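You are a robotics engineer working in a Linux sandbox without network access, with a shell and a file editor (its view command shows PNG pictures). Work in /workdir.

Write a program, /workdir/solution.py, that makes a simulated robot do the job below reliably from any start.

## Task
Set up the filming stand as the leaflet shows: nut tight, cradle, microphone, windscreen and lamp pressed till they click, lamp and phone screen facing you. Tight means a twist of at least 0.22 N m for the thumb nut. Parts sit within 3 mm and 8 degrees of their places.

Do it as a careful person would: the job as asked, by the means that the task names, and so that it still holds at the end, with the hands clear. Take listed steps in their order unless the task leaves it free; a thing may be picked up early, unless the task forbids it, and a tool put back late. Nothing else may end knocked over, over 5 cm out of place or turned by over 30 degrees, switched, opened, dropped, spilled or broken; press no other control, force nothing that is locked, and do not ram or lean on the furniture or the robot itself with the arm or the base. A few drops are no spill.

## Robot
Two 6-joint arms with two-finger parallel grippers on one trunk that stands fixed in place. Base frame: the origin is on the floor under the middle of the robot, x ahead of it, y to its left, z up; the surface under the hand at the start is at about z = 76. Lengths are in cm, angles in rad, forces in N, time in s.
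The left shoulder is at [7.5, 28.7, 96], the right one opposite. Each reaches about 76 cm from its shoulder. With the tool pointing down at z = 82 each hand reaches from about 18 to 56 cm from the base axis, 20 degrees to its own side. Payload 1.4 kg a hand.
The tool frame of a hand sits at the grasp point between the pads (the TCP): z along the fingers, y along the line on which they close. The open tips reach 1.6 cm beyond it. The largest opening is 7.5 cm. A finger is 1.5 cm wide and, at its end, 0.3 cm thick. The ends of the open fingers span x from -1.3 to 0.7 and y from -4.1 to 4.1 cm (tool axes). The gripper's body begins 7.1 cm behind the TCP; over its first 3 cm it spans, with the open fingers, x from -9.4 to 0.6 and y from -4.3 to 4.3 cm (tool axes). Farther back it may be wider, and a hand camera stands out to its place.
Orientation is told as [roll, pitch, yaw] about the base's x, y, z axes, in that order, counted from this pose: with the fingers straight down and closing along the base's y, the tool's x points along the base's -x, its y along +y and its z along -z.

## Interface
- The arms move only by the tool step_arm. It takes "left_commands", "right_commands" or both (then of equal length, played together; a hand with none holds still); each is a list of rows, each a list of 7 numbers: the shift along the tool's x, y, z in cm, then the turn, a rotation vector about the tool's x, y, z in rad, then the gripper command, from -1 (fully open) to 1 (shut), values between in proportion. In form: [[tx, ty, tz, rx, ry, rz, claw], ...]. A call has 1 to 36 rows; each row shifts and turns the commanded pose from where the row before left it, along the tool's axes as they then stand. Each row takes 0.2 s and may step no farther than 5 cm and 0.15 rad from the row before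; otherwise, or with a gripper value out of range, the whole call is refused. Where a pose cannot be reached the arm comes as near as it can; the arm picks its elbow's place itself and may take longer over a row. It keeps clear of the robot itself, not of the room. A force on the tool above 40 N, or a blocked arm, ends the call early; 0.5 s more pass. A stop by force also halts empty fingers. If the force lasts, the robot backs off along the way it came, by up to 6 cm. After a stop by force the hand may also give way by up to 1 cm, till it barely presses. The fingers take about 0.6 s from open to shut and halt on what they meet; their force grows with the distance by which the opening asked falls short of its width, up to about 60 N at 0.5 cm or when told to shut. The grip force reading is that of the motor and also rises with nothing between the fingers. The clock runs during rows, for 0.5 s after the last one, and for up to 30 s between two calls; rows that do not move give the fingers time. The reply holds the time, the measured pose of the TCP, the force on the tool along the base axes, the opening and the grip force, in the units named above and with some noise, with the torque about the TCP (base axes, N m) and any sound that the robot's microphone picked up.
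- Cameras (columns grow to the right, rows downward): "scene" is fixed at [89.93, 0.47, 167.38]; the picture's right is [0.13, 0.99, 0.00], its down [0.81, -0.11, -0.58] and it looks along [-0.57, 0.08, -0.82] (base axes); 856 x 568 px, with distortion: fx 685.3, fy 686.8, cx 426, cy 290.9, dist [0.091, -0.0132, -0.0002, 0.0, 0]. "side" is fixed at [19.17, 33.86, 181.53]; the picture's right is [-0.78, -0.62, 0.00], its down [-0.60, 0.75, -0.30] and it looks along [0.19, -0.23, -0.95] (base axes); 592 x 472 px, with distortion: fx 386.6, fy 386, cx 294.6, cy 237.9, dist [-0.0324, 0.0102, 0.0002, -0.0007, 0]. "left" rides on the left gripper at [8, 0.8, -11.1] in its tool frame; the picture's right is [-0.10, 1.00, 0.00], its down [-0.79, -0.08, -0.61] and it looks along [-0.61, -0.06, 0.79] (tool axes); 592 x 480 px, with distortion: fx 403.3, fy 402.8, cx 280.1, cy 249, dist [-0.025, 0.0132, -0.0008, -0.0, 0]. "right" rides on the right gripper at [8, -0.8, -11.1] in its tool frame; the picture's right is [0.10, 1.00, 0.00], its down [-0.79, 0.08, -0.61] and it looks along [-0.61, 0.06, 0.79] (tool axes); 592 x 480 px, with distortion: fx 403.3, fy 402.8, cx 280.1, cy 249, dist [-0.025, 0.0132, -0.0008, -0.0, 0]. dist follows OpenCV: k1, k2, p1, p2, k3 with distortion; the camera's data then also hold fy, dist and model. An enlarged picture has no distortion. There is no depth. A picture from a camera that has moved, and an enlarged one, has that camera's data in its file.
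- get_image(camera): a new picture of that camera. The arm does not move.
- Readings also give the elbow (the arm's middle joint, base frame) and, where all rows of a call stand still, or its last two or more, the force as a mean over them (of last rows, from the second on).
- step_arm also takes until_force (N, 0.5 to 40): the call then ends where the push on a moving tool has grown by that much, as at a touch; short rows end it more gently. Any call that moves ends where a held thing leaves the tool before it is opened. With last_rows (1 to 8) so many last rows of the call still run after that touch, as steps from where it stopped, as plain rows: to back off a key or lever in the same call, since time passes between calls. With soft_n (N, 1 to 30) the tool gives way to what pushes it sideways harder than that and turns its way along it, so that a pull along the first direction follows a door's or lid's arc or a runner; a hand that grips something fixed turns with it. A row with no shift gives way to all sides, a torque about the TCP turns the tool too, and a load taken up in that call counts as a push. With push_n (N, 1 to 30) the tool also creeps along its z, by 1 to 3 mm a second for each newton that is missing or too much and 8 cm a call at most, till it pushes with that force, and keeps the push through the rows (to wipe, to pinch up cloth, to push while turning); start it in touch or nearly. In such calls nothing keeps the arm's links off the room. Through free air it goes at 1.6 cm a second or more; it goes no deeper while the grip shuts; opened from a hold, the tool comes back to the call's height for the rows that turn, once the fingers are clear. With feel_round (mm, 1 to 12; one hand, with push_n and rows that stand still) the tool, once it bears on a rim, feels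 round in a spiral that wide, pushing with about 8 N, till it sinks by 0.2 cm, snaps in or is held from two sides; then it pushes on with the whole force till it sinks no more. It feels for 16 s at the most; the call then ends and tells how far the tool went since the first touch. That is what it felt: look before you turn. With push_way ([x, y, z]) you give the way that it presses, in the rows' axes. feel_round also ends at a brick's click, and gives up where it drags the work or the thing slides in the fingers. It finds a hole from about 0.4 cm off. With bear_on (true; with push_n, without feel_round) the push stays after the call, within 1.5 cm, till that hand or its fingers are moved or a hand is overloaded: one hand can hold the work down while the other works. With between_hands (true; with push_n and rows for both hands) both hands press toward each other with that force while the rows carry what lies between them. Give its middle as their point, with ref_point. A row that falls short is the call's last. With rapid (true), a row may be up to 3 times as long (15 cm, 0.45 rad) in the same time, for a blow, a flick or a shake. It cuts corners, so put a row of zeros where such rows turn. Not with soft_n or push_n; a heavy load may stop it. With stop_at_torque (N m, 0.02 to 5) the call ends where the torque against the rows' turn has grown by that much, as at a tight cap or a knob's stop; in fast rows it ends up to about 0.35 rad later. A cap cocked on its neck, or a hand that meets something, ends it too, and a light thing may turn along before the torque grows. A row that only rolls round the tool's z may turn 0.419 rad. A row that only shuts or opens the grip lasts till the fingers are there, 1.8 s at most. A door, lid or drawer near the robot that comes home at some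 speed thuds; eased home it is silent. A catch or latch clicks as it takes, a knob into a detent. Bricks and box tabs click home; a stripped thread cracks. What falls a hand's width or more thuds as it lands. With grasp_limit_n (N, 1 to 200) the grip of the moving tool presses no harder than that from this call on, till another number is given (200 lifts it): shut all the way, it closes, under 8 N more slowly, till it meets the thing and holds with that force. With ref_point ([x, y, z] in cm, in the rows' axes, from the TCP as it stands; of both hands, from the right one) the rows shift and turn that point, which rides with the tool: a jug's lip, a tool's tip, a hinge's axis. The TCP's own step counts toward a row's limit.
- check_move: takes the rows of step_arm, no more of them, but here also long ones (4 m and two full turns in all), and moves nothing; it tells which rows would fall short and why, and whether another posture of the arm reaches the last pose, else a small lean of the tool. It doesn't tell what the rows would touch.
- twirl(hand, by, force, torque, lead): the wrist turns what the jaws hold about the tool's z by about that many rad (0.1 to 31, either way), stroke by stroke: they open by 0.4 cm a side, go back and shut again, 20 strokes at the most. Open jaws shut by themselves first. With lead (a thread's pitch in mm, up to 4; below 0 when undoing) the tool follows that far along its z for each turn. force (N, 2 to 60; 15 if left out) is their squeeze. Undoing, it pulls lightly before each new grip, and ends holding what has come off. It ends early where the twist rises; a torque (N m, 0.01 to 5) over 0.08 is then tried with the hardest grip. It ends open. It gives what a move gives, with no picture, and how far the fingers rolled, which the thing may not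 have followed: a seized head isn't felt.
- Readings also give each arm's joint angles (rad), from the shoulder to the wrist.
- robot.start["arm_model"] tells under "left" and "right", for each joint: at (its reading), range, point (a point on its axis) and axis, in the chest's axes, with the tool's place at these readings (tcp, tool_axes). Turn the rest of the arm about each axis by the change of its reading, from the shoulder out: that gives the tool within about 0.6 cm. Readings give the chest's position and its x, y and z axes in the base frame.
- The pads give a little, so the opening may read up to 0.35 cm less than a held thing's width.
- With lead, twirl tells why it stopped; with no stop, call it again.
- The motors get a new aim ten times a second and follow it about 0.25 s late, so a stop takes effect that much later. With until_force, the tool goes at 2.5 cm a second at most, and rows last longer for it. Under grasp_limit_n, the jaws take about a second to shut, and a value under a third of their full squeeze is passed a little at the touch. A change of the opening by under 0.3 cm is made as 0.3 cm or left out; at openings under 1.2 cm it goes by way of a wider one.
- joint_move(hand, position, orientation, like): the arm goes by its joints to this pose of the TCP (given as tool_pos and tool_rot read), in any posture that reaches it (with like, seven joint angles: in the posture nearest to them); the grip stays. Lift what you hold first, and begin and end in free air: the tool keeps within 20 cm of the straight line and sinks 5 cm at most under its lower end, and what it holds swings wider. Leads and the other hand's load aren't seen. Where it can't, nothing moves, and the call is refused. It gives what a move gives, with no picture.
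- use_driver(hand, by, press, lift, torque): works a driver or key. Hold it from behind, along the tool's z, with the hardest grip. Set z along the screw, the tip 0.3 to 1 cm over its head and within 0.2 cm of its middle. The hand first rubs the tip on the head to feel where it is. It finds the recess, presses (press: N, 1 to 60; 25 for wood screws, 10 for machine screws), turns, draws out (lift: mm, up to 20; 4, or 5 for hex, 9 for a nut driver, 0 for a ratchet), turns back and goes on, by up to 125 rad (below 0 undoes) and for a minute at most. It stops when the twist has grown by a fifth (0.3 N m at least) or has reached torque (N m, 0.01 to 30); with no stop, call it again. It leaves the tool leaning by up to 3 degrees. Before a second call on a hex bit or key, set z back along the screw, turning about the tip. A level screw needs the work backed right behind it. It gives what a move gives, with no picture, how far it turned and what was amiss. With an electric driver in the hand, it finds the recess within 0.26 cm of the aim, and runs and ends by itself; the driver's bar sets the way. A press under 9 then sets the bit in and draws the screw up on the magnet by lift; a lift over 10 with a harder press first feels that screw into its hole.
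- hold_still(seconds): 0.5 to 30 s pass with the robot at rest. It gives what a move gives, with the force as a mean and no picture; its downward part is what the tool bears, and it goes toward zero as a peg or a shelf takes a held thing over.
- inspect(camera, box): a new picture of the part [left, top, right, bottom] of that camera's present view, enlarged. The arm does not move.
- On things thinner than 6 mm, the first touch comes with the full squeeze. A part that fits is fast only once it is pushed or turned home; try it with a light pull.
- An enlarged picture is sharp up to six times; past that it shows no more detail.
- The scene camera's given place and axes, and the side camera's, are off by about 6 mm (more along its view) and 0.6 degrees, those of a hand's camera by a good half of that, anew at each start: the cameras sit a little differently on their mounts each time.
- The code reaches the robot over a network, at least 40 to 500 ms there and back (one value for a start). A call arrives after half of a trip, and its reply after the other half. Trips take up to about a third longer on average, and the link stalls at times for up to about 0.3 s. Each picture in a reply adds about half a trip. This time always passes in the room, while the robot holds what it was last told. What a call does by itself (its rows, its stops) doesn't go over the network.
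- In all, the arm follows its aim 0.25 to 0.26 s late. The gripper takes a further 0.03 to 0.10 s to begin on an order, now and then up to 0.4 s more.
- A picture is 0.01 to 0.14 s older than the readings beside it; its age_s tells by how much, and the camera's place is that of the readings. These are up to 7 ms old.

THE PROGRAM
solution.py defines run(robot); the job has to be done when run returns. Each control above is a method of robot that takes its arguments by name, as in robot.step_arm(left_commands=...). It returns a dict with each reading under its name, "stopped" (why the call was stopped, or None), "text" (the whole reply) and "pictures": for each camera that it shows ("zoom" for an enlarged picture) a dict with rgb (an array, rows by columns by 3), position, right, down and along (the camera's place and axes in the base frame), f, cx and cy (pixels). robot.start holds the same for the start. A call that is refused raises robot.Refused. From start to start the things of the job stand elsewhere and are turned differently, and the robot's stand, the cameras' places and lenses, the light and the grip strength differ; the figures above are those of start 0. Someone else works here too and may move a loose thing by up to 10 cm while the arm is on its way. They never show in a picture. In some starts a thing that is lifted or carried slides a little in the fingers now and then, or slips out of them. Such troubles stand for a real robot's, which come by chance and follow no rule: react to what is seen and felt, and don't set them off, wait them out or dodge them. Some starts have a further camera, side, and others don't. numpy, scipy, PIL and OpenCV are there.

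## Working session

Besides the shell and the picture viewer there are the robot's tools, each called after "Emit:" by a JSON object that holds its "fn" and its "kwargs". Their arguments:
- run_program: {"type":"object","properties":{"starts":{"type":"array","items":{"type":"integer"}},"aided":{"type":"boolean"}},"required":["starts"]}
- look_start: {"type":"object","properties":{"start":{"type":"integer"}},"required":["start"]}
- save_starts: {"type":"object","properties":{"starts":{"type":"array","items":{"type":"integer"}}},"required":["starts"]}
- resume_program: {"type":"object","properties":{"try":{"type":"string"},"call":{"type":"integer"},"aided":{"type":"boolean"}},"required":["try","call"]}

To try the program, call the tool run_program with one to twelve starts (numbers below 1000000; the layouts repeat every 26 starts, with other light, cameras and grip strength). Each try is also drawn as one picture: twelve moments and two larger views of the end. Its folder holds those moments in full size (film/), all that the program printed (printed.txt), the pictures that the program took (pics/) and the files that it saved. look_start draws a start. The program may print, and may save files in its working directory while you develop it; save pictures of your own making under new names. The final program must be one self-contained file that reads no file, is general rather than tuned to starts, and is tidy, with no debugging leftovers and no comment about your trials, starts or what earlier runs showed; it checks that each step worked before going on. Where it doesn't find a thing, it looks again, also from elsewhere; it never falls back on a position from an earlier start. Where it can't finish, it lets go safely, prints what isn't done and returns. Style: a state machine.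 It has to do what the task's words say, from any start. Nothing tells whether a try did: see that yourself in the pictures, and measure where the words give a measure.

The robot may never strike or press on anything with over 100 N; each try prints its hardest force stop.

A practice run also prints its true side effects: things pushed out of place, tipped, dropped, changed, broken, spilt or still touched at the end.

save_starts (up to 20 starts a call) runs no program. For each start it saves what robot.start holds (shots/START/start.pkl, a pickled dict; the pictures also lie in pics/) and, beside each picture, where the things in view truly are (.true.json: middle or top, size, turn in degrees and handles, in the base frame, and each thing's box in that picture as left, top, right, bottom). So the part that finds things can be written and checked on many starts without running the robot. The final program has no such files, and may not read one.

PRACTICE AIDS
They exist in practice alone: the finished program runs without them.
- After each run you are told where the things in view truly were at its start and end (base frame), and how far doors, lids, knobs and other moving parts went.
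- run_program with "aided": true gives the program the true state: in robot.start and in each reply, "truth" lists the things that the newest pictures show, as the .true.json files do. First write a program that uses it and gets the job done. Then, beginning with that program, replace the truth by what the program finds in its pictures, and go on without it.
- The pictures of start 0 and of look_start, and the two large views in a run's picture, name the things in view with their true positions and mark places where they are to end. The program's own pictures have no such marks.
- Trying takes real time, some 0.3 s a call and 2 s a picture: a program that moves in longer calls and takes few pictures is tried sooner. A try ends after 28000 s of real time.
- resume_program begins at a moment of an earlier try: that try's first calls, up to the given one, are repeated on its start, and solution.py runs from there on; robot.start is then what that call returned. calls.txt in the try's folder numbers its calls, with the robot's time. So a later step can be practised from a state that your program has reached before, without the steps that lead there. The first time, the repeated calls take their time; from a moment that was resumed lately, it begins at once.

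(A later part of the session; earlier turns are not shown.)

```bash
cd /workdir && cat src/job.py
```

```text
# ---------------------------------------------------------------- the job

STILL = (0.02, 0.4)  # doubts (cm, degrees) of any part, then of a resting one and of a held one, ever wider
RESTING = [([0.25, 0.25, 0.04], [1, 1, 4]), ([0.9, 0.9, 0.2], [6, 6, 14]), (0.6, [20, 20, 10])]
HELD = [(0.12, 2.5), (0.45, 10), (0.8, [10, 30, 10])]
PITCH, TIGHT = 0.175, 0.38  # the nut's thread, and the twist (N m, with the wrist's friction) at which it is left
DRAG = 0.65  # degrees by which the nut's last twist takes the bar along
LOOKOUTS = [(20, 36, 101, -12, 15), (26, 12, 99, -15, 5), (30, 42, 101, 5, 5)]  # place, heading and lean of the left hand


def wiggle(width=0.35):
    """Small shifts and turns that wind out from a pose and back."""
    phase = np.linspace(0, math.pi, 1 + int(58 * width))[1:]
    swell, angle = np.sin(phase), 14.3 * width * phase
    return pose(width * np.c_[swell * np.cos(angle), swell * np.sin(angle), 0 * swell]) @ turn(Z, 2.5 * swell * np.sin(1.4 * angle))


def is_near(T, planned):
    return length(T[:3, 3] - planned[:3, 3]) < 0.8 and angle_between(T, planned) < 6


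def aside(step):
    """The step that puts a part out of the way instead: into its holder, or else on a free place of the board."""
    return step._replace(on='board', seat=HOLDERS.get(step.part), turns=1, entry=step.lift - 1.0, snug=0.0, fasten=None)


class Job:
    """The state machine: each state does its work, checks it and returns the next state."""

    def __init__(self, robot):
        self.world = World(robot)
        self.todo, self.abandoned, self.grasps = list(STEPS), [], {}
        self.checks, self.fresh_starts, self.squarings = 3, 6, 2  # how many of each are left
        self.shaded = []  # the steps whose parts have to make way before the bar goes on
        self.fastened, self.shunned = set(), {step.part: [] for step in STEPS}
        self.begin_step()

    def run(self, state):
        while state:
            try:
                state = state()
            except (Setback, self.world.robot.Refused) as trouble:
                print(f'{self.step.part if self.todo else "at the end"}: {trouble}')
                self.setbacks += 1
                state = self.recover if self.setbacks < 12 and self.todo else self.finish if self.setbacks < 15 else None
        left = [step.part for step in self.todo + self.abandoned if step.on != 'board']
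        print('Not done: ' + ', '.join(left) if left else 'The stand is set up.')

    def begin_step(self):
        self.move, self.picked_at, self.setbacks, self.plans = None, [], 0, 0
        for arm in self.world.arms.values():
            arm.clicked = False

    def next_step(self):
        self.todo.pop(0)
        self.begin_step()
        return self.plan if self.todo else self.finish if self.abandoned else self.check

    @property
    def step(self):
        return self.todo[0]

    @property
    def thing(self):
        return self.world.things[self.step.part]

    def bearer(self, step):
        return self.world.things.get(step.on, self.world.board)

    def seats(self, step):
        """The poses in which a part is home, its face toward the robot."""
        if step.seat is None:
            return resting_places(self.world, self.world.things[step.part])
        seat = self.bearer(step).T @ step.seat
        return seat @ turn(Z, 180 * (seat[0, 0] < 0) + np.arange(step.turns) * 360 / step.turns)

    def above(self, height, like=None):
        """The pose this far over the seat that is turned most like the part."""
        seats = self.seats(self.step)
        return seats[angle_between(seats, self.thing.T if like is None else like).argmin()] @ pose(height * Z)

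    def offset(self):
        return apply(inv(self.above(0)), self.thing.position)

    def is_in(self, height, least=0.2):
        """Whether the part stands on its seat's axis, no higher than this; the deeper the seat, the more may it seem off."""
        step, (x, y, z) = self.step, self.offset()
        within, tilt = max(least, min((step.entry - step.snug) / 2, 0.5)), angle_between(self.above(0), self.thing.T)
        return math.hypot(x, y) < within and -0.5 < z < height + within and tilt < step.sway + 180 / step.turns * (step.turns > 2)

    def has_clicked(self):
        """Whether the part was heard to click while it was at its seat."""
        return self.step.fasten == 'press' and any(arm.clicked for arm in self.world.arms.values()) and length(self.offset()) < 3

    def is_laid_in(self):
        """Whether a part that needs no fastening is down in its seat."""
        return not self.step.fasten and self.step.seat is not None and self.is_in(0.1, 0.25)

    def is_done(self):
        """Whether the part has been left in its place, and upright; one that was fastened cannot be just a little off."""
        thing = self.thing
        if self.world.holder(thing):
            return False
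        if self.step.fasten:
            return thing in self.fastened and length(self.offset()) < 3
        return self.is_laid_in() and thing.shape.middle[2] * length((thing.T - self.above(0))[:3, 2]) < max(0.26, 0.08 * self.setbacks)

    # -------- moves that several states share

    def go(self, arm, T):
        goal = arm.joints_for(T)
        if arm.sweep(goal - arm.q) > 0.5:
            arm.travel(free_way(self.world, arm, goal))

    def park(self, arm, place=LOOKOUTS[0]):
        x, y, z, heading, lean = place
        T = tool_pose([x, y * arm.sign, z], heading * arm.sign, lean)
        if length(arm.hand.position - T[:3, 3]) > 4:
            self.go(arm, T)

    def watch(self, arm):
        """Has the free hand look at the part's seat from the side."""
        arm.grip(OPEN)
        self.go(arm, lookout(self.world, arm, apply(self.above(self.step.entry), lathe([(1.8, -1), (1.8, 1)], 8).reshape(-1, 3))))
        self.world.look([arm.side], without=self.thing)

    def vantage(self, arm, T, load=None):
        """The pose near a given one from which the hand has the most room to come or go."""
        poses = np.array([raised(backed(T, 0 if load else back), up) for back, up in ((2, 2), (0, 3), (3, 0), (1, 1), (0, 1.5), (0, 0))])
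        q = arm.joints_for(poses)
        room = arm.room(q, arm.width, self.world.obstacles([load]), 2.0)
        return poses[np.argmax(room - np.arange(len(poses)) * 0.15 - 20 * np.maximum(0.06 - arm.chain.margin(q), 0))]

    def sight(self, arm, doubts, others=0, at_seat=False):
        """Measures the part anew, with this hand's camera and so many others."""
        world, thing = self.world, self.thing
        point, holder = thing.position if at_seat else apply(thing.T, thing.shape.middle), world.holder(thing)
        views = world.look([arm.side] + world.watchers(thing, point, arm.side)[:others], point, 5.5, thing)
        quality, turned = world.measure(thing, views, doubts, holder.hand.T if holder else None)
        if turned:
            raise Setback('it lies the other way round')
        if quality < 0.35 and others < 3:
            self.sight(arm, doubts + (HELD if holder else RESTING)[1:], 3, at_seat)
        elif quality < 0.35 and world.shown(thing, views) > 0.3:
            if not holder:
                world.distrust(thing)
            raise Setback('it does not show where it was')

    def reach_for(self, arm, grasp):
        """Brings the open fingers round the part; tells whether it lay as it was thought to."""
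        thing, doubts = self.thing, HELD if self.world.holder(self.thing) else RESTING
        planned, narrow = thing.T @ grasp.T, grasp.width + PLAY > OPEN
        within = 0.07 / np.maximum(np.abs(planned[:3, 1]), 0.35) if narrow else 0.2
        arm.grip(grasp.width + PLAY)
        self.go(arm, self.vantage(arm, backed(planned, grasp.depth)))
        self.sight(arm, doubts, 1)
        for back in (grasp.depth - 0.7, 0):
            target = thing.T @ grasp.T
            if not is_near(target, planned):
                return False
            if narrow and not back:
                arm.settle(backed(target, grasp.depth - 1.0), within=within, degrees=2)
            arm.settle(backed(target, back), within=0.2, degrees=2, tries=2)
            if not back and length(arm.hand.position - (thing.T @ grasp.T)[:3, 3]) > 1.0:
                raise Setback('the fingers are held up')
            self.sight(arm, [STILL, doubts[0]])
        arm.settle(thing.T @ grasp.T, within=0.15, degrees=2, tries=3)
        return True

    def hold(self, arm, grasp):
        """Shuts the fingers on the part, checks that they have it and takes its weight."""
        thing, giver = self.thing, self.world.holder(self.thing)
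        arm.grip(0, self.step.squeeze)
        if not max(grasp.width - 1.5, 0.3) < arm.width < grasp.width + 0.35:
            raise Setback('the fingers missed it')
        thing.put(arm.hand, thing.T).loosen(*HELD[0], arm.hand.T)
        if giver:
            giver.take_weight(0, apply(thing.T, thing.shape.middle))
        arm.take_weight(self.step.weight, apply(thing.T, thing.shape.middle))

    def draw(self, arm, least):
        """Lifts the held part clear of where it was, and wiggles it if it sticks."""
        world, thing, start, lifts = self.world, self.thing, self.thing.T, least + np.linspace(0, 1.5, 6)
        q = arm.joints_for(raised(arm.hand.T, lifts))
        room = arm.room(q, arm.width, world.obstacles([thing]), 1.5, thing)
        lift = lifts[np.argmax(room + 0.02 * lifts - 20 * np.maximum(0.06 - arm.chain.margin(q), 0))]
        for force in (0, 0, 2, 4, 0):
            if force:
                self.bear(arm, -force, raised(start, thing.position[2] - start[2, 3]) @ wiggle())
            arm.follow(arm.line(raised(start, lift) @ inv(thing.value), 0.4))
            if thing.position[2] - start[2, 3] > lift - 0.9:
                return
        raise Setback('it is stuck')

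    def let_go(self, arm, grasp, parent, play=PLAY):
        """Lets the part rest, opens the fingers and backs away."""
        arm.take_weight(0, apply(self.thing.T, self.thing.shape.middle))
        self.thing.put(parent, self.thing.T)
        arm.grip(grasp.width + play)
        self.back_off(arm, grasp.depth)

    def back_off(self, arm, depth):
        out = backed(arm.hand.T, depth)
        path = np.vstack([arm.line(out, 0.8), arm.joints_for(self.vantage(arm, out))])
        free = (arm.chain.margin(path) > 0.02) & (arm.room(path, arm.width, [self.world.trunk], 1.0) > -0.2)
        arm.follow(path[np.r_[True, np.logical_and.accumulate(free[1:])]])

    def escape(self, arm):
        """Takes an empty hand out of a tight place, on the straight way that leaves it the most room."""
        back = -arm.hand.T[:3, 2]
        ways = unit([back, back + Z, Z, Z + X, 0 * Z])
        paths = arm.joints_for(pose(ways[:, None] * np.linspace(0.7, 3.5, 5)[:, None]) @ arm.hand.T)
        room = np.array([arm.room(q, arm.width, self.world.obstacles(), 2.5) - 5 * (arm.chain.margin(q) < 0.02) for q in paths])
        arm.follow(paths[np.argmax(room.min(1) + room.mean(1) / 2 + ways @ back)])

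    def draw_clear(self, arm):
        """Makes sure that the held part is free of all else."""
        thing, lifts = self.thing, np.arange(0, 8, 0.5)
        lift = lifts[np.argmax(clearance([(thing.shape, raised(thing.T, lifts), 0.0)], self.world.obstacles([thing]), 1.0) > 0.2)]
        if lift:
            self.draw(arm, lift + 1)

    def carry(self, arm, T):
        """Takes the held part to a pose, or to somewhat above it."""
        self.draw_clear(arm)
        self.park(arm.partner)
        self.go(arm, self.vantage(arm, T @ inv(self.thing.value), self.thing))

    def steer(self, arm, T, **limits):
        """Brings the held part to a pose nearby."""
        start = arm.hand.T
        if length(T[:2, 3] - self.thing.position[:2]) > 4 or angle_between(T, self.thing.T) > 25:
            raise Setback('it has shifted in the fingers')
        arm.settle(T @ inv(self.thing.value), self.thing.position, **limits)
        if length(T[:3, 3] - self.thing.position) > 1.5:
            arm.follow(arm.line(start, 0.7), 0)
            raise Setback('something is in its way')

    def bear(self, arm, force, poses):
        """Presses the held part down while it is led through these poses."""
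        arm.follow(arm.joints_for(poses @ inv(self.thing.value)), arm.winding(-force * Z, self.thing.position))

    def sink(self, arm, floor, width):
        """Lowers the held part toward a height over its seat, and wiggles it where it sticks."""
        for _ in range(8):
            aim = max(self.offset()[2] - 1.5, floor - 0.2)
            arm.follow(arm.line(self.above(aim) @ inv(self.thing.value), 0.25), 0)
            stuck = self.offset()[2]
            if stuck > aim + 0.35 or aim < floor:
                for force in (2.0, 4.0):
                    if self.offset()[2] > max(floor + 0.08, stuck - 0.3):
                        self.bear(arm, force, self.above(self.offset()[2]) @ wiggle(width))
                if self.offset()[2] > stuck - 0.3 or self.offset()[2] < floor + 0.15:
                    break
        if arm.load.any():
            self.bear(arm, 0.5, np.array([self.above(self.offset()[2])] * 2))

    def snug(self, arm, room):
        """Twists the nut with a firm grip, by so many degrees at most; tells whether it bore the twist that makes it tight."""
        arm.grip(0, 45)
        axis, gripped, twists, turned = pose(self.thing.position), arm.hand.T, [0.0], 0.0
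        while len(twists) < 20 and turned > -room and np.mean(twists[-2:]) < TIGHT:
            wound = arm.winding(np.zeros(3), axis[:3, 3], -min(25 + 8 * len(twists), 52) * Z)
            arm.follow(arm.joints_for(axis @ turn(Z, turned - np.array([0.6, 1.2])) @ inv(axis) @ gripped), wound)
            turned = math.degrees(rotvec(arm.hand.T[:3, :3] @ gripped[:3, :3].T)[2])
            twists.append(arm.torque[2])
        arm.follow([arm.q], 0)
        return np.mean(twists[-2:]) >= TIGHT

    def skew(self, cameras):
        """Measures by how many degrees the bar is turned against the foot."""
        bar, foot = self.world.things['bar'], self.world.things['foot']
        bar.loosen(0.02, [0.1, 0.1, 0.7], bar.T)
        self.world.look(cameras, bar.position, 14.0)
        return math.degrees((inv(foot.T) @ bar.T)[1, 0])

    def mount(self, step, degrees):
        """Takes a part to be home, but for its play."""
        thing, seats = self.world.things[step.part], self.seats(step)
        seat = seats[angle_between(seats, thing.T).argmin()]
        thing.put(self.bearer(step), seat).loosen(0.03, degrees, seat)

    def unsettle(self):
        """Allows for a touch having shifted whatever bears the seat."""
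        for bearer in self.bearer(self.step).line()[:-1]:
            bearer.loosen([0.05, 0.05, 0], [0, 0, 0.4])

    # -------- states

    def survey(self):
        world = self.world
        pictures = world.robot.start['pictures']
        views = [View(pictures[name], world.lenses[name].camera) for name in world.fixed + list(HANDS)]
        if not world.find_board(views):
            raise Setback('the board is not in sight')
        for arm, view in zip(world.arms.values(), views[-2:]):
            world.learn(view, arm.fingers)
        for arm in world.arms.values():
            self.park(arm)
        Search(world, [world.things[name] for name in LOOSE]).run()
        shadow = cKDTree(bar_shadow(world))
        gaps = {thing.name: shadow.query(apply(thing.T, thing.shape.cloud)[:, :2])[0].min() for thing in world.known()}
        self.shaded = [step for step in STEPS[2:6] if gaps.get(step.part, NEVER) < 2.5]
        return self.plan

    def plan(self):
        world, step, thing = self.world, self.step, self.thing
        self.plans += 1
        if self.plans > 40:
            return self.finish
        if thing in world.missing:
            return self.search
        if self.is_done():
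            return self.next_step()
        self.fastened.discard(thing)
        if step.fasten == 'tighten' and self.is_in(step.snug) and not world.holder(thing):
            return self.tighten
        if step is STEPS[1] and self.shaded:
            self.todo.insert(0, aside(self.shaded.pop()))
            return self.plan
        if thing.name not in self.grasps:
            self.grasps[thing.name] = usable_grasps(thing, world.arms['left'])
        seats = raised(self.seats(step), step.snug * (step.fasten == 'tighten'))
        for slack in (0, 0.3, 0.6) if world.holder(thing) or self.setbacks % 5 < 4 else [0]:
            grasps = [grasp._replace(slack=grasp.slack + slack) for grasp in self.grasps[thing.name]]
            self.move = Route(world, step, grasps, seats, self.shunned[step.part]).solve()
            if self.move and not world.holder(thing):
                return self.pick
            if self.move:
                return self.hand_over if self.move.aloft else self.set_down if self.move.onward or step.seat is None else self.seat
        if world.holder(thing):
            raise Setback('no hold takes it to its place')
        return self.next_step() if step.seat is None else self.make_room

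    def make_room(self):
        """For a part that no hold can take: looks for it anew, then shoves it, or takes the loose bar from over the nut."""
        world, step, thing = self.world, self.step, self.thing
        if (world.distrusted[thing] or self.setbacks > 3) and length(self.offset()) > 4:
            self.move = roomiest_shove(world, thing)
            if step.fasten == 'tighten' and self.offset()[2] < -2 and self.fresh_starts and (self.setbacks > 5 or not self.move):
                self.fresh_starts -= 1
                self.todo[1:1] = [aside(STEPS[1]), aside(step), STEPS[1], step]
                return self.next_step()
            if self.move:
                return self.shove
        world.distrust(thing)
        raise Setback('no hold can take it')

    def search(self):
        world, thing = self.world, self.thing
        trail, hints = [*self.picked_at, thing.T], [self.above(0), self.above(self.step.snug)]
        for place in np.roll(LOOKOUTS, -len(world.distrusted[thing]), 0):
            for arm in world.arms.values():
                self.park(arm, place)
                arm.grip(OPEN)
            world.adopt(world.trials(world.board, world.known(), [world.take('scene')], [(0, 0), ([2, 2, 0], [0, 0, 3])]))
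            Search(world, [thing], trail, hints).run()
            if thing not in world.missing:
                return self.plan
        self.setbacks += 3
        raise Setback('it is not in sight')

    def shove(self):
        (arm, touch), thing = self.move.hold, self.thing
        planned, shift = thing.T @ touch.T, self.move.goal @ inv(thing.T)
        self.park(arm.partner)
        arm.grip(0, 20)
        self.go(arm, backed(planned, 3.0))
        self.sight(arm, RESTING, 1)
        if is_near(thing.T @ touch.T, planned):
            arm.settle(thing.T @ touch.T, within=0.15, degrees=3, tries=2)
            arm.follow(arm.line(shift @ thing.T @ touch.T, 0.3), 0)
            arm.follow(arm.line(backed(arm.hand.T, 3.0)))
        self.world.missing.add(thing)
        self.setbacks += 1
        return self.plan

    def pick(self):
        arm, grasp = self.move.hold
        self.park(arm.partner)
        if not self.reach_for(arm, grasp):
            self.back_off(arm, 1.0)
            return self.plan
        self.picked_at = [self.thing.T]
        self.hold(arm, grasp)
        if self.step.fasten == 'press' and self.is_in(self.step.snug):
            return self.press
        if self.is_laid_in():
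            return self.straighten
        self.draw(arm, self.step.lift)
        self.sight(arm, HELD, 1)
        return self.plan

    def hand_over(self):
        (giver, given), (taker, taken) = self.move.hold, self.move.onward.hold
        self.draw_clear(giver)
        self.park(taker)
        self.go(giver, self.move.goal @ inv(self.thing.value))
        if not self.reach_for(taker, taken):
            self.back_off(taker, 1.0)
            return self.plan
        self.hold(taker, taken)
        giver.grip(given.width + PLAY)
        self.back_off(giver, given.depth)
        self.sight(taker, HELD, 1)
        return self.plan

    def set_down(self):
        (arm, grasp), goal = self.move.hold, self.move.goal
        self.carry(arm, raised(goal, 1.5))
        self.sight(arm, HELD)
        self.steer(arm, raised(goal, 0.6), within=0.2, tries=2)
        arm.follow(arm.line(raised(goal, -0.1) @ inv(self.thing.value), 0.25), 0)
        self.let_go(arm, grasp, self.world.board)
        self.world.rest(self.thing, goal)
        self.sight(arm, RESTING)
        return self.plan if self.move.onward else self.next_step()

    def seat(self):
        step, arm, height = self.step, self.move.hold.arm, self.step.entry
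        self.unsettle()
        self.carry(arm, self.above(height + 1.0, self.move.goal))
        blind = not arm.lens.shows(self.above(0)[None, :3, 3])[0]
        for attempt in range(5):
            if attempt == (0 if blind or self.setbacks else 1):
                self.watch(arm.partner)
            if not attempt:
                self.sight(arm, HELD, 1 + blind, True)
            self.steer(arm, self.above(height + 0.3), tries=3)
            self.sight(arm, [STILL, *HELD], 2, True)
            self.steer(arm, self.above(height + 0.25), tries=2)
            if length(self.offset()[:2]) < 0.4:
                self.sink(arm, step.snug, 0.35 if attempt < 3 else 0.6)
                if self.offset()[2] > step.snug + 0.2:
                    self.unsettle()
                self.sight(arm, [(0.05, 1.0), *HELD[1:]], 2, True)
            if self.is_in(step.snug + (0 if step.fasten else 0.05 * attempt)) or self.has_clicked():
                return getattr(self, step.fasten or 'release')
            height = min(self.offset()[2], step.entry)
            if length(self.offset()[:2]) > 0.45:
                height = step.entry
                arm.follow(arm.line(raised(arm.hand.T, max(height + 0.7 - self.offset()[2], 0.3)), 0.4))
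        raise Setback('it does not go into its place')

    def straighten(self):
        arm = self.move.hold.arm
        self.sight(arm, HELD, 1, True)
        self.steer(arm, self.above(0.1), degrees=0.8)
        return self.release

    def press(self):
        thing, arm, force = self.thing, self.move.hold.arm, 3
        home, newton = arm.joints_for(raised(arm.hand.T, -self.offset()[2])), arm.winding(-Z, thing.position)
        most = min(FIRM, arm.MOST_WOUND / np.abs(newton).max())
        while not arm.clicked and force < most:
            force = min(force + 3, most)
            arm.follow([home] * 3, np.outer(force - np.arange(3)[::-1], newton))
        arm.follow([home] * 6, np.outer(np.linspace(force, 1, 7)[1:], newton))
        if not arm.clicked:
            self.sight(arm, HELD, 1, True)
            raise Setback('it did not click')
        return self.release

    def tighten(self):
        """Runs the nut down with a grip so light that the fingers slip once it bears on the bar."""
        world, nut, bar, foot = self.world, self.thing, self.world.things['bar'], self.world.things['foot']
        if world.holder(nut):
            self.let_go(*self.move.hold, foot)
        hold, angles = widest_stroke(world, nut)
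        (arm, grasp), turns = hold, turn(Z, np.linspace(angles[0], angles[-1], 2 + int(np.ptp(angles) / 7)))
        self.move, middle = Move(hold, nut.T, False, None), len(turns) // 2
        stroke = lambda: pose(nut.position) @ turns @ grasp.T
        self.park(arm.partner)
        nut.put(foot, pose(nut.position) @ turns[middle])
        if not self.reach_for(arm, grasp):
            raise Setback('it is not on its thread')
        lead = PITCH * np.ptp(angles) / 360

        def swing_back(to):
            at = max(angle_between(stroke(), arm.hand.T).argmin(), to)
            arm.follow(arm.joints_for(stroke()[to:at + 1][::-1]))

        for count in range(1, int(1.6 / lead)):
            swing_back(0)
            arm.grip(0, 9)
            arm.follow(arm.joints_for(raised(stroke(), -0.1)), 0)
            twist = arm.torque[2]
            nut.put(foot, raised(nut.T, -min(lead, max(self.offset()[2], 0))))
            arm.grip(grasp.width + 1.1)
            swing_back(middle)
            if count % 5 == 0 or self.offset()[2] < 0.12:
                bar.loosen(0.03, [3, 0.5, 1], foot.T @ STEPS[1].seat)
                self.sight(arm, [([0.03, 0.03, 0.15], 0.5)], 1)
            if self.offset()[2] < (0.15 if twist > 0.16 or count % 5 == 0 else 0.03):
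                arm.settle(stroke()[middle], within=0.15, degrees=2, tries=2)
                if self.snug(arm, np.ptp(angles) / 2):
                    self.mount(STEPS[1], [0.3, 0.3, 1.5])
                    return self.release
                arm.grip(grasp.width + 1.1)
        raise Setback('it does not run down its thread')

    def release(self):
        (arm, grasp), step = self.move.hold, self.step
        self.let_go(arm, grasp, self.bearer(step), 0.8)
        if self.has_clicked() or step.fasten == 'tighten':
            self.fastened.add(self.thing)
        self.unsettle()
        self.mount(step, [0.5, 0.5, 2] if step.fasten else [step.sway / 2, 2, 2])
        self.sight(arm, [(0.05, 0.5)] + [(0.5, 10)] * (self.thing not in self.fastened), 1, True)
        if not self.is_done():
            raise Setback('it did not stay in its place')
        return self.square if step.fasten == 'tighten' else self.next_step()

    def square(self):
        """Turns the bar within the play of its key till it runs along the foot; the nut is then tightened anew."""
        world, bar = self.world, self.world.things['bar']
        for arm in world.arms.values():
            self.park(arm)
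        if not self.squarings or abs(self.skew(world.lenses)) < 0.6:
            return self.next_step()
        self.squarings -= 1
        arm, grasp = end_hold(world, bar)
        arm.grip(grasp.width + PLAY)
        self.go(arm, backed(bar.T @ grasp.T, grasp.depth + 1))
        for back in (2.5, 0):
            amiss = DRAG - self.skew([arm.side])
            arm.settle(backed(bar.T @ grasp.T, back), within=0.15, degrees=2, tries=2)
        self.fastened.discard(self.thing)
        arm.grip(0, 15)
        goal = bar.T @ turn(Z, amiss) @ inv(bar.T) @ arm.hand.T
        way, q = unit(goal[:3, 3] - arm.hand.position), arm.joints_for(goal)
        for force in np.arange(0.5, 5.6, 0.5):
            arm.follow([q] * 2, arm.winding(force * way, arm.hand.position))
            if np.sign(amiss) * (DRAG - self.skew([arm.side])) < 0.15:
                break
        arm.follow([arm.q], 0)
        arm.grip(grasp.width + PLAY)
        self.back_off(arm, grasp.depth)
        return self.tighten

    def check(self):
        """Looks the whole stand over, and takes up again any step that no longer holds."""
        world = self.world
        for arm in world.arms.values():
            self.park(arm)
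        self.checks -= 1
        views = world.look(world.lenses, world.things['nut'].position + 3 * Z, 19.0)
        for step in STEPS:
            thing = world.things[step.part]
            if world.measure(thing, views, [(0.05, 1.0), (0.05, 4.0)], thing.T)[0] < 0.3 < world.shown(thing, views):
                world.missing.add(thing)
                self.todo.append(step)
        return self.plan if self.todo and self.checks else None

    def recover(self):
        """Takes stock of what the hands hold, and brings them out of tight places."""
        world, step, thing = self.world, self.step, self.thing
        holder, move = world.holder(thing), self.move
        if self.has_clicked():
            self.fastened.add(thing)
            if holder and move:
                return self.release
        self.move = None
        if holder:
            holder.grip(0, step.squeeze)
        if holder and holder.width < 0.3:
            world.missing.add(thing.put(world.board, thing.T))
            holder.take_weight(0, holder.hand.position)
        elif move:
            self.shunned[step.part].append(move)
        for arm in world.arms.values():
            with contextlib.suppress(Setback):
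                if arm is world.holder(thing):
                    self.sight(arm, HELD, 2)
                elif arm.room(arm.q[None], arm.width, world.obstacles(), 2.5)[0] < 2.5:
                    arm.grip(min(max(arm.width, move.hold.grasp.width if move else 0) + 0.8, OPEN))
                    self.escape(arm)
        if world.holder(thing) and self.setbacks % 3 == 2 and step.on != 'board' and self.fresh_starts:
            self.fresh_starts -= 1
            self.todo.insert(0, aside(step))
        return self.plan

    def finish(self):
        """Gives up what is left: puts away what is held, or at least lowers it, and takes the hands away."""
        world = self.world
        holder = self.todo and world.holder(self.thing)
        if holder and not self.abandoned:
            self.abandoned, self.todo = self.todo, [aside(self.step)]
            self.begin_step()
            return self.plan
        if holder:
            thing, drops = self.thing, np.arange(0, 40, 0.3)
            room = clearance([(thing.shape, raised(thing.T, -drops), 0.0)], world.obstacles([thing]), 0.3)
            with contextlib.suppress(Setback):
                holder.follow(holder.line(raised(holder.hand.T, -drops[np.argmax(room < 0.3)]), 0.5), 0)
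            self.let_go(holder, Grasp(None, holder.width, 0), world.board)
        for arm in world.arms.values():
            self.park(arm)


def run(robot):
    job = Job(robot)
    job.run(job.survey)
```

```bash
cd /workdir && cat src/grasp.py && sed -n 1,90p src/parts.py
```

```text
# ---------------------------------------------------------------- the leaflet's steps, and how each part can be held

Grasp = namedtuple('Grasp', 'T width cost depth slack', defaults=[3.5, 0.0])  # T is the tool's pose in the part's frame
Step = namedtuple('Step', 'part on seat turns entry snug sway squeeze fasten weight lift', defaults=[None, 0.0, 1.2])
LYING = turn(Y, 90)
RESTS = dict(remote=pose(), nut=pose(), windscreen=pose(),
             cradle=pose([-1.58, 0, 0.795]) @ LYING, microphone=pose([-2.0, 0, 1.03]) @ LYING)
STEPS = [  # seat on the part that bears it; turns that look alike; heights at which it meets and binds; tilt allowed
    Step('remote', 'foot', pose(RING), 1, 0.4, 0.22, 6, squeeze=20),
    Step('bar', 'foot', pose(POST + 6.07 * Z), 1, 5.33, 0.0, 18, squeeze=60, weight=2.0),
    Step('nut', 'foot', pose(POST + 7.05 * Z), 24, 4.35, 1.05, 6, squeeze=20, fasten='tighten'),
    Step('cradle', 'bar', pose([0, -13.47, 1]), 2, 0.85, 0.58, 6, squeeze=45, fasten='press', weight=0.3),
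    Step('microphone', 'bar', pose([0, 10.5, 1]), 24, 0.85, 0.5, 6, squeeze=45, fasten='press', weight=0.4),
    Step('windscreen', 'microphone', pose(4.02 * Z), 24, 2.25, 0.9, 7, squeeze=12, fasten='press'),
    Step('phone', 'cradle', pose(0.6 * Z), 1, 2.56, 0.0, 6, squeeze=40, weight=1.7, lift=3.4),
    Step('lamp', 'foot', pose(POST + 9.25 * Z), 1, 2.15, 0.9, 6, squeeze=50, fasten='press', weight=1.6, lift=3.4)]
LEANS = (-30, -15, 0, 12, 24, 34, 44)


def pinch(point, heading, lean, roll=0.0, deep=1.0):
    """The tool's pose with a point between its pads, this deep from their tips."""
    return tool_pose(point, heading, lean, roll) @ pose([0.1 + 0.3 * max(deep - 0.6, 0), 0, deep - 1.66])


def low_pinch(point, heading, lean, deep=0.6, tilt=0.0, width=0.0):
    """A pinch above a point, with the lower fingertip down at its height; tilt leans the hand toward one finger."""
    T = pose(point) @ turn(Z, heading) @ turn(X, tilt) @ pinch((0, 0, 0), 0, lean, deep=deep)
    tips = np.vstack([(FINGER.reshape(-1, 3) + Y * (width / 2 + 0.6)) * [1, side, 1] for side in (1, -1)])
    rise = point[2] - apply(T, tips)[:, 2].min()
    return pose(-rise * T[:3, 2] / -T[2, 2] if tilt else rise * Z) @ T


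def lean_cost(lean):
    return (max(lean - 20, 0) / 35) ** 2 + (min(lean, 0) / 35) ** 2


def remote_grasps():
    for heading, lean, tilt in itertools.product(range(0, 360, 15), LEANS, (0, -10, 10)):
        way, slant = turn(Z, heading)[:2, 1], abs(heading % 180 - 90)
        across = (EGG - [0, 0.45]) @ way
        point, width = [*([0, 0.45] + way * (across.max() + across.min()) / 2), 0.2 if slant or tilt else 0.6], np.ptp(across)
        cost = lean_cost(lean) + 5 * bool(slant or tilt) + 2 * math.sin(math.radians(2 * slant)) + 0.2 * abs(tilt)
        T = low_pinch(point, heading, lean, 0.45, tilt, width)
        yield Grasp(T, width, cost)
        yield Grasp(half_turn(Y, 0.585 * Z) @ T, width, cost + 5)


def round_grasps(width, height, floor, middle, endwise):
    """From above, from the side and, for a part that has tipped over, at these headings across its ends."""
    for heading, lean in itertools.product(range(0, 360, 15), LEANS):
        yield Grasp(low_pinch([0, 0, floor], heading, lean, 0.7), width, lean_cost(lean))
    for heading, lean, side in itertools.product((0, 180), range(55, 131, 15), (1, -1)):
        yield Grasp(pinch([0, 0, middle], heading, side * lean, deep=0.7), width, 4.0)
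    for heading, lean, side in itertools.product(endwise, LEANS, (1, -1)):
        yield Grasp(pose(height / 2 * Z) @ inv(LYING) @ pinch((0, 0, 0), side * heading, lean, deep=0.7), height, 5 + lean_cost(lean))


def bar_grasps():
    for y, heading, lean in itertools.product((-5, -2.5, 0, 2.5), (90, -90), LEANS):
        cost = lean_cost(lean) + 0.1 * abs(y + 1)
        yield Grasp(pinch([0, y, 0.5], heading, lean), 3.0, cost)
        for over, tilt in itertools.product((0, 180), (0, -28, 28)):
            low = pose(0.5 * Z) @ turn(Y, over + tilt) @ low_pinch([0, y, -0.9 if tilt else -0.3], heading, lean)
            yield Grasp(low, 3.0 + 0.1 * bool(tilt), cost + (5 if over or tilt else 3))
    for y, heading, roll in itertools.product((-9, -6, -3.5, 3.5, 6), (-40, -20, 0, 20, 40, 160, 180, 200), (90, -90)):
        yield Grasp(pinch([0, y, 0.5], heading, 90, roll, 1.2), 1.0, 0.5 + 0.1 * abs(y + 1) + 3 * (heading > 90))


def cradle_grasps():
    lying = inv(RESTS['cradle'])
    for y, heading, lean in itertools.product((-3.7, -3.35, -1.9, 1.9, 3.35, 3.7), (90, -90), LEANS):
        yield Grasp(lying @ low_pinch([0, y, 0.25], heading, lean), 3.16, lean_cost(lean) + 0.03 * y * y + 2 * (abs(y) > 3.5))
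    for y, heading, lean, tilt in itertools.product((-2.2, 2.2), (90, -90), (0, 24), (-16, 16)):
        yield Grasp(lying @ low_pinch([0, y, 0.2], heading, lean, tilt=tilt, width=3.5), 3.5, 6.0)
    for y, heading, lean in itertools.product((-2.6, 0, 2.6), (90, -90), range(-165, 181, 15)):
        yield Grasp(pinch([0, y, 1.9], heading, lean), 1.59, 0.4 * abs(y) + 5 * (abs(lean) > 90))


def microphone_grasps():
    """Across its body and, where it lies in a tight place, askew or by its head or its plug."""
    lying = inv(RESTS['microphone'])
    for x, heading, lean in itertools.product((-0.6, 0.6, 1.4), (0, 180), (-40, *LEANS)):
        yield Grasp(lying @ low_pinch([x, 0, 0.22], heading, lean, 0.8), 2.06, 0.5 * lean_cost(lean) + 0.3 * abs(x))
    for x, heading, lean, tilt in itertools.product((-0.6, 1.0), (0, 180), (-20, 0, 24), (-18, 18)):
        yield Grasp(lying @ pose(1.03 * Z) @ turn(X, tilt) @ pose(-1.03 * Z) @ low_pinch([x, 0, 0.66], heading, lean, 0.5),
                    2.06, 3.0, slack=0.15)
    for (x, width), heading, askew, lean in itertools.product(((-1.4, 2.06), (0.6, 2.06), (3.2, 1.6)), (0, 180), range(-44, 45, 22), (-20, 0, 24, 44)):
        width = (width + 1.4 * math.sin(math.radians(abs(askew)))) / math.cos(math.radians(askew))
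        yield Grasp(lying @ low_pinch([x, 0, 0.22], heading + askew, lean, 0.8), width, 5 + 0.3 * abs(x) + (askew / 22) ** 2)


def phone_grasps():
    points = [(y, z) for y in (-1.6, 1.6) for z in (3.0, 7.3, 10.3)] + [(0, 12.4)]
    for (y, z), heading, lean in itertools.product(points, (90, -90), range(-150, 181, 20)):
        yield Grasp(pinch([0, y, z], heading, lean, deep=1.5), 0.8, 0.1 * math.hypot(y, z - 7.3))
    for z, heading, lean in itertools.product((5.0, 7.3, 10.0, 12.5), (0, 180), range(-130, 131, 20)):
        yield Grasp(pinch([0, 0, z], heading, lean), 7.2, 2.0 + 0.1 * abs(z - 7.3))
    for z, side, heading, lean in itertools.product((2.4, 5.0, 7.3, 9.6, 12.2), (90, -90), (0, 180), LEANS):
        cost = 4.0 + lean_cost(lean) + 0.06 * (z - 7.3) ** 2
        yield Grasp(pose(z * Z) @ turn(Y, side) @ low_pinch([0, 0, -0.22], heading, lean), 7.2, cost)


def lamp_grasps():
    for hour in (0, 1, 2, 3, 4, 5, 7, 8, 9, 10, 11):
        dial, cost = pose(11.35 * Z) @ turn(X, 30 * hour), 5.5 * math.sin(hour * math.pi / 6) ** 2
        for heading, lean in itertools.product((90, -90), range(-60, 61, 15)):
            yield Grasp(dial @ pinch([0, 0, 6.8], heading, lean, deep=1.2), 2.02, min(2 * cost, 5.5) + 0.3)
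        for heading, roll in itertools.product(range(-50, 51, 10), (90, -90)):
            front = dial @ pinch([0, 0, 6.75], heading, 90, roll, 0.6) @ pose(0.5 * X)
            yield Grasp(front, 2.5, cost + 0.5 + (heading / 60) ** 2)
            if heading in (-20, 0, 20):
                yield Grasp(turn(Z, 180) @ front, 2.5, 6.0)


GRASPS = dict(remote=remote_grasps, bar=bar_grasps, nut=lambda: round_grasps(3.46, 1.52, 0.3, 0.9, [90]),
              cradle=cradle_grasps, microphone=microphone_grasps, windscreen=lambda: round_grasps(3.4, 4.0, 0.6, 1.5, [45, 90, 135]),
              phone=phone_grasps, lamp=lamp_grasps)


# ---------------------------------------------------------------- the kit (z is up from each part's base)

POST, RING = np.array([2.8, 0, 0]), np.array([-2.8, 0, 1.43])  # on the foot
UPRIGHT = turn(-Y, 90)  # stands a slab on its edge, its face toward -x
EGG = np.array([[1.65 * math.sin(a) * (1 - 0.22 * math.cos(a)), -2.5 * math.cos(a)] for a in np.arange(16) * math.pi / 8])


def wedge(near, far, depth):
    return np.array([[depth, far], [-depth, near], [-depth, -near], [depth, -far]]) / 2


def board_shape():
    shape = Shape(1.0).loft(box((-17, 17), (-43, 43), (-0.9, 0)), METAL)
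    for y in (7, -9):
        shape.loft(prism(rectangle(5.95, 0.95), [(0, 0), (0, 0.93), (0.1, 1.03)]), WOOD, pose([-12, y, 0]), base=METAL)
    for T, outline, hole in ((pose([-4, -22, 0]), rectangle(3.2, 4.4), rectangle(1.13, 1.13)),
                             (pose([-4, 18, 0]), rectangle(3.2, 3.2), circle(0.47))):
        shape.loft(prism(outline, [(0, 0), (0, 1.21)]), WOOD, T, base=METAL).mark(hole, 1.21, DARK, METAL, T)
    shape.loft(prism(rectangle(9.2, 2.8), [(0, 0), (0, 2.2)]), WOOD, pose([7.5, -32, 0]), base=METAL)
    shape.solid(box((-0.5, 0.5), (-0.5, 0.5), (1.18, 3.4)), pose([7, 30, 0]))
    return shape.loft(lathe([(2.17, 0), (2.17, 1.18)]), WOOD, pose([7, 30, 0]), base=METAL)


def foot_shape():
    T = pose(POST)
    shape = Shape().loft(prism(rectangle(12, 19, 1.82), rounded(0, 1.43, 0.16)), DARK)
    shape.loft(lathe([(1.99, 1.43), (1.99, 1.82), (1.29, 2.23)]), DARK, T, base=DARK)
    shape.loft(lathe([(1.29, 2.23), (1.29, 5.97), (1.19, 6.07)]), DARK, T, base=DARK)
    shape.loft(prism(wedge(1.88, 1.15, 1.42), [(0, 6.07), (0, 6.76), (0.1, 7.03)]), METAL, T, base=DARK)
    shape.loft(lathe([(0.59, 7.03), (0.59, 9.0)]), METAL, T, base=METAL)
    shape.loft(prism(rectangle(0.545, 1.0), [(0, 9.2), (0, 11.25), (0.08, 11.4)]), METAL, T, base=METAL)
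    rim = prism(EGG, [(-0.37, 0), (-0.37, 0.4), (-0.05, 0.4), (-0.05, 0), (0.3, 0)])
    for k in range(len(EGG)):
        shape.solid(rim[:4, [k - 1, k]].swapaxes(0, 1), pose(RING))
    return shape.loft(rim, [RED, RED, RED, DARK], pose(RING), solid=False, base=DARK)


def remote_shape():
    return Shape().loft(prism(EGG, [(0, 0), (0, 1.17)]), LIGHT).mark(circle(0.8) + [0, 0.71], 1.24, RED, LIGHT)


def bar_shape():
    outline = np.array([[1.5, -15.9], [1.5, 11.3], [0.8, 11.9], [-0.8, 11.9], [-1.5, 11.3], [-1.5, -15.9]])
    shape = Shape().loft(prism(outline, [(0, 0), (0, 1)]), METAL)
    for z, T, key in ((1, pose(), wedge(2.01, 1.26, 1.48)), (0, turn(Y, 180), wedge(1.26, 2.01, 1.48))):
        for hole in (key, rectangle(1.15, 1.15) + [0, -13.47], circle(0.435) + [0, 10.5]):
            shape.mark(hole, z, DARK, METAL, T)
    return shape.mark(circle(1.06) + [0, 10.5], 1.02, RED, METAL).mark(circle(0.55) + [0, 10.5], 1.02, METAL, RED)


def nut_shape():
    return Shape().loft(lathe([(1.61, 0), (1.73, 0.12), (1.73, 1.4), (1.61, 1.52)]), RED).mark(circle(0.62), 1.52, DARK, METAL)


def cradle_shape():
    shape = Shape().loft(prism(rectangle(1.59, 7.9), [(0, 0), (0, 3.16)]), DARK).mark(rectangle(0.92, 7.28), 3.16, DARK, METAL)
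    return shape.loft(prism(rectangle(1.11, 1.11), [(0.07, -0.91), (0, -0.66), (0, 0)]), METAL)


def microphone_shape():
    body = lathe([(0.95, 0), (1.03, 0.08), (1.03, 3.02), (1.03, 3.33), (1.03, 3.94), (0.95, 4.02)])
    shape = Shape().loft(body, [DARK, DARK, RED, DARK, DARK]).loft(lathe([(0.29, -0.9), (0.36, -0.71), (0.36, 0)]), METAL)
    return shape.loft(lathe([(0.8, 4.02), (0.8, 5.78), (0.52, 6.22)]), METAL, base=DARK)


def windscreen_shape(squash=np.zeros(3)):
    """The foam, shrunk along a way by that vector's length."""
    rings = lathe([(1.5, 0), (1.7, 0.3), (1.7, 2.19), (1.55, 3.1), (1.09, 3.77), (0.05, 4.0)])
    return Shape().loft(rings - ((rings - 2 * Z) @ unit(squash))[..., None] * squash, RED)


def phone_shape():
    T, rings = pose(7.35 * Z) @ UPRIGHT, prism(rectangle(14.52, 7.0), [(0.08, -0.38), (-0.06, -0.26), (0, 0.38), (0.1, 0.38)])
    shape = Shape().loft(rings, [METAL, METAL, DARK], T)
    shape.plain = len(shape.ends)
    for up in (4.45, 5.95):
        shape.mark(circle(0.58) + [up, 2.2], 0.4, DARK, METAL, T @ turn(X, 180))
    return shape.mark(circle(0.215) + [6.68, 0], 0.4, METAL, DARK, T)


def lamp_shape():
    T = pose(11.35 * Z) @ UPRIGHT
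    outer = [(7.72, -0.96), (7.92, -0.88), (8.0, -0.68), (8.0, 0.39), (8.0, 0.65), (7.88, 0.94), (7.59, 1.06)]
    rings = lathe([(5.89, -0.96), *outer, *[(13.61 - r, z) for r, z in outer[::-1]]], 64)
    shape = Shape(0.8).loft(rings, [DARK] * 4 + [LIGHT] * 7 + [DARK] * 3, T, solid=False, creases=False)
    for k in range(0, 64, 4):
        shape.solid(rings[[1, 3, 5, 7, 8, 10, 12, 14]][:, [k, (k + 4) % 64]].swapaxes(0, 1), T)
    return shape.loft(lathe([(1.18, 0), (1.18, 3.2)]), DARK)
```

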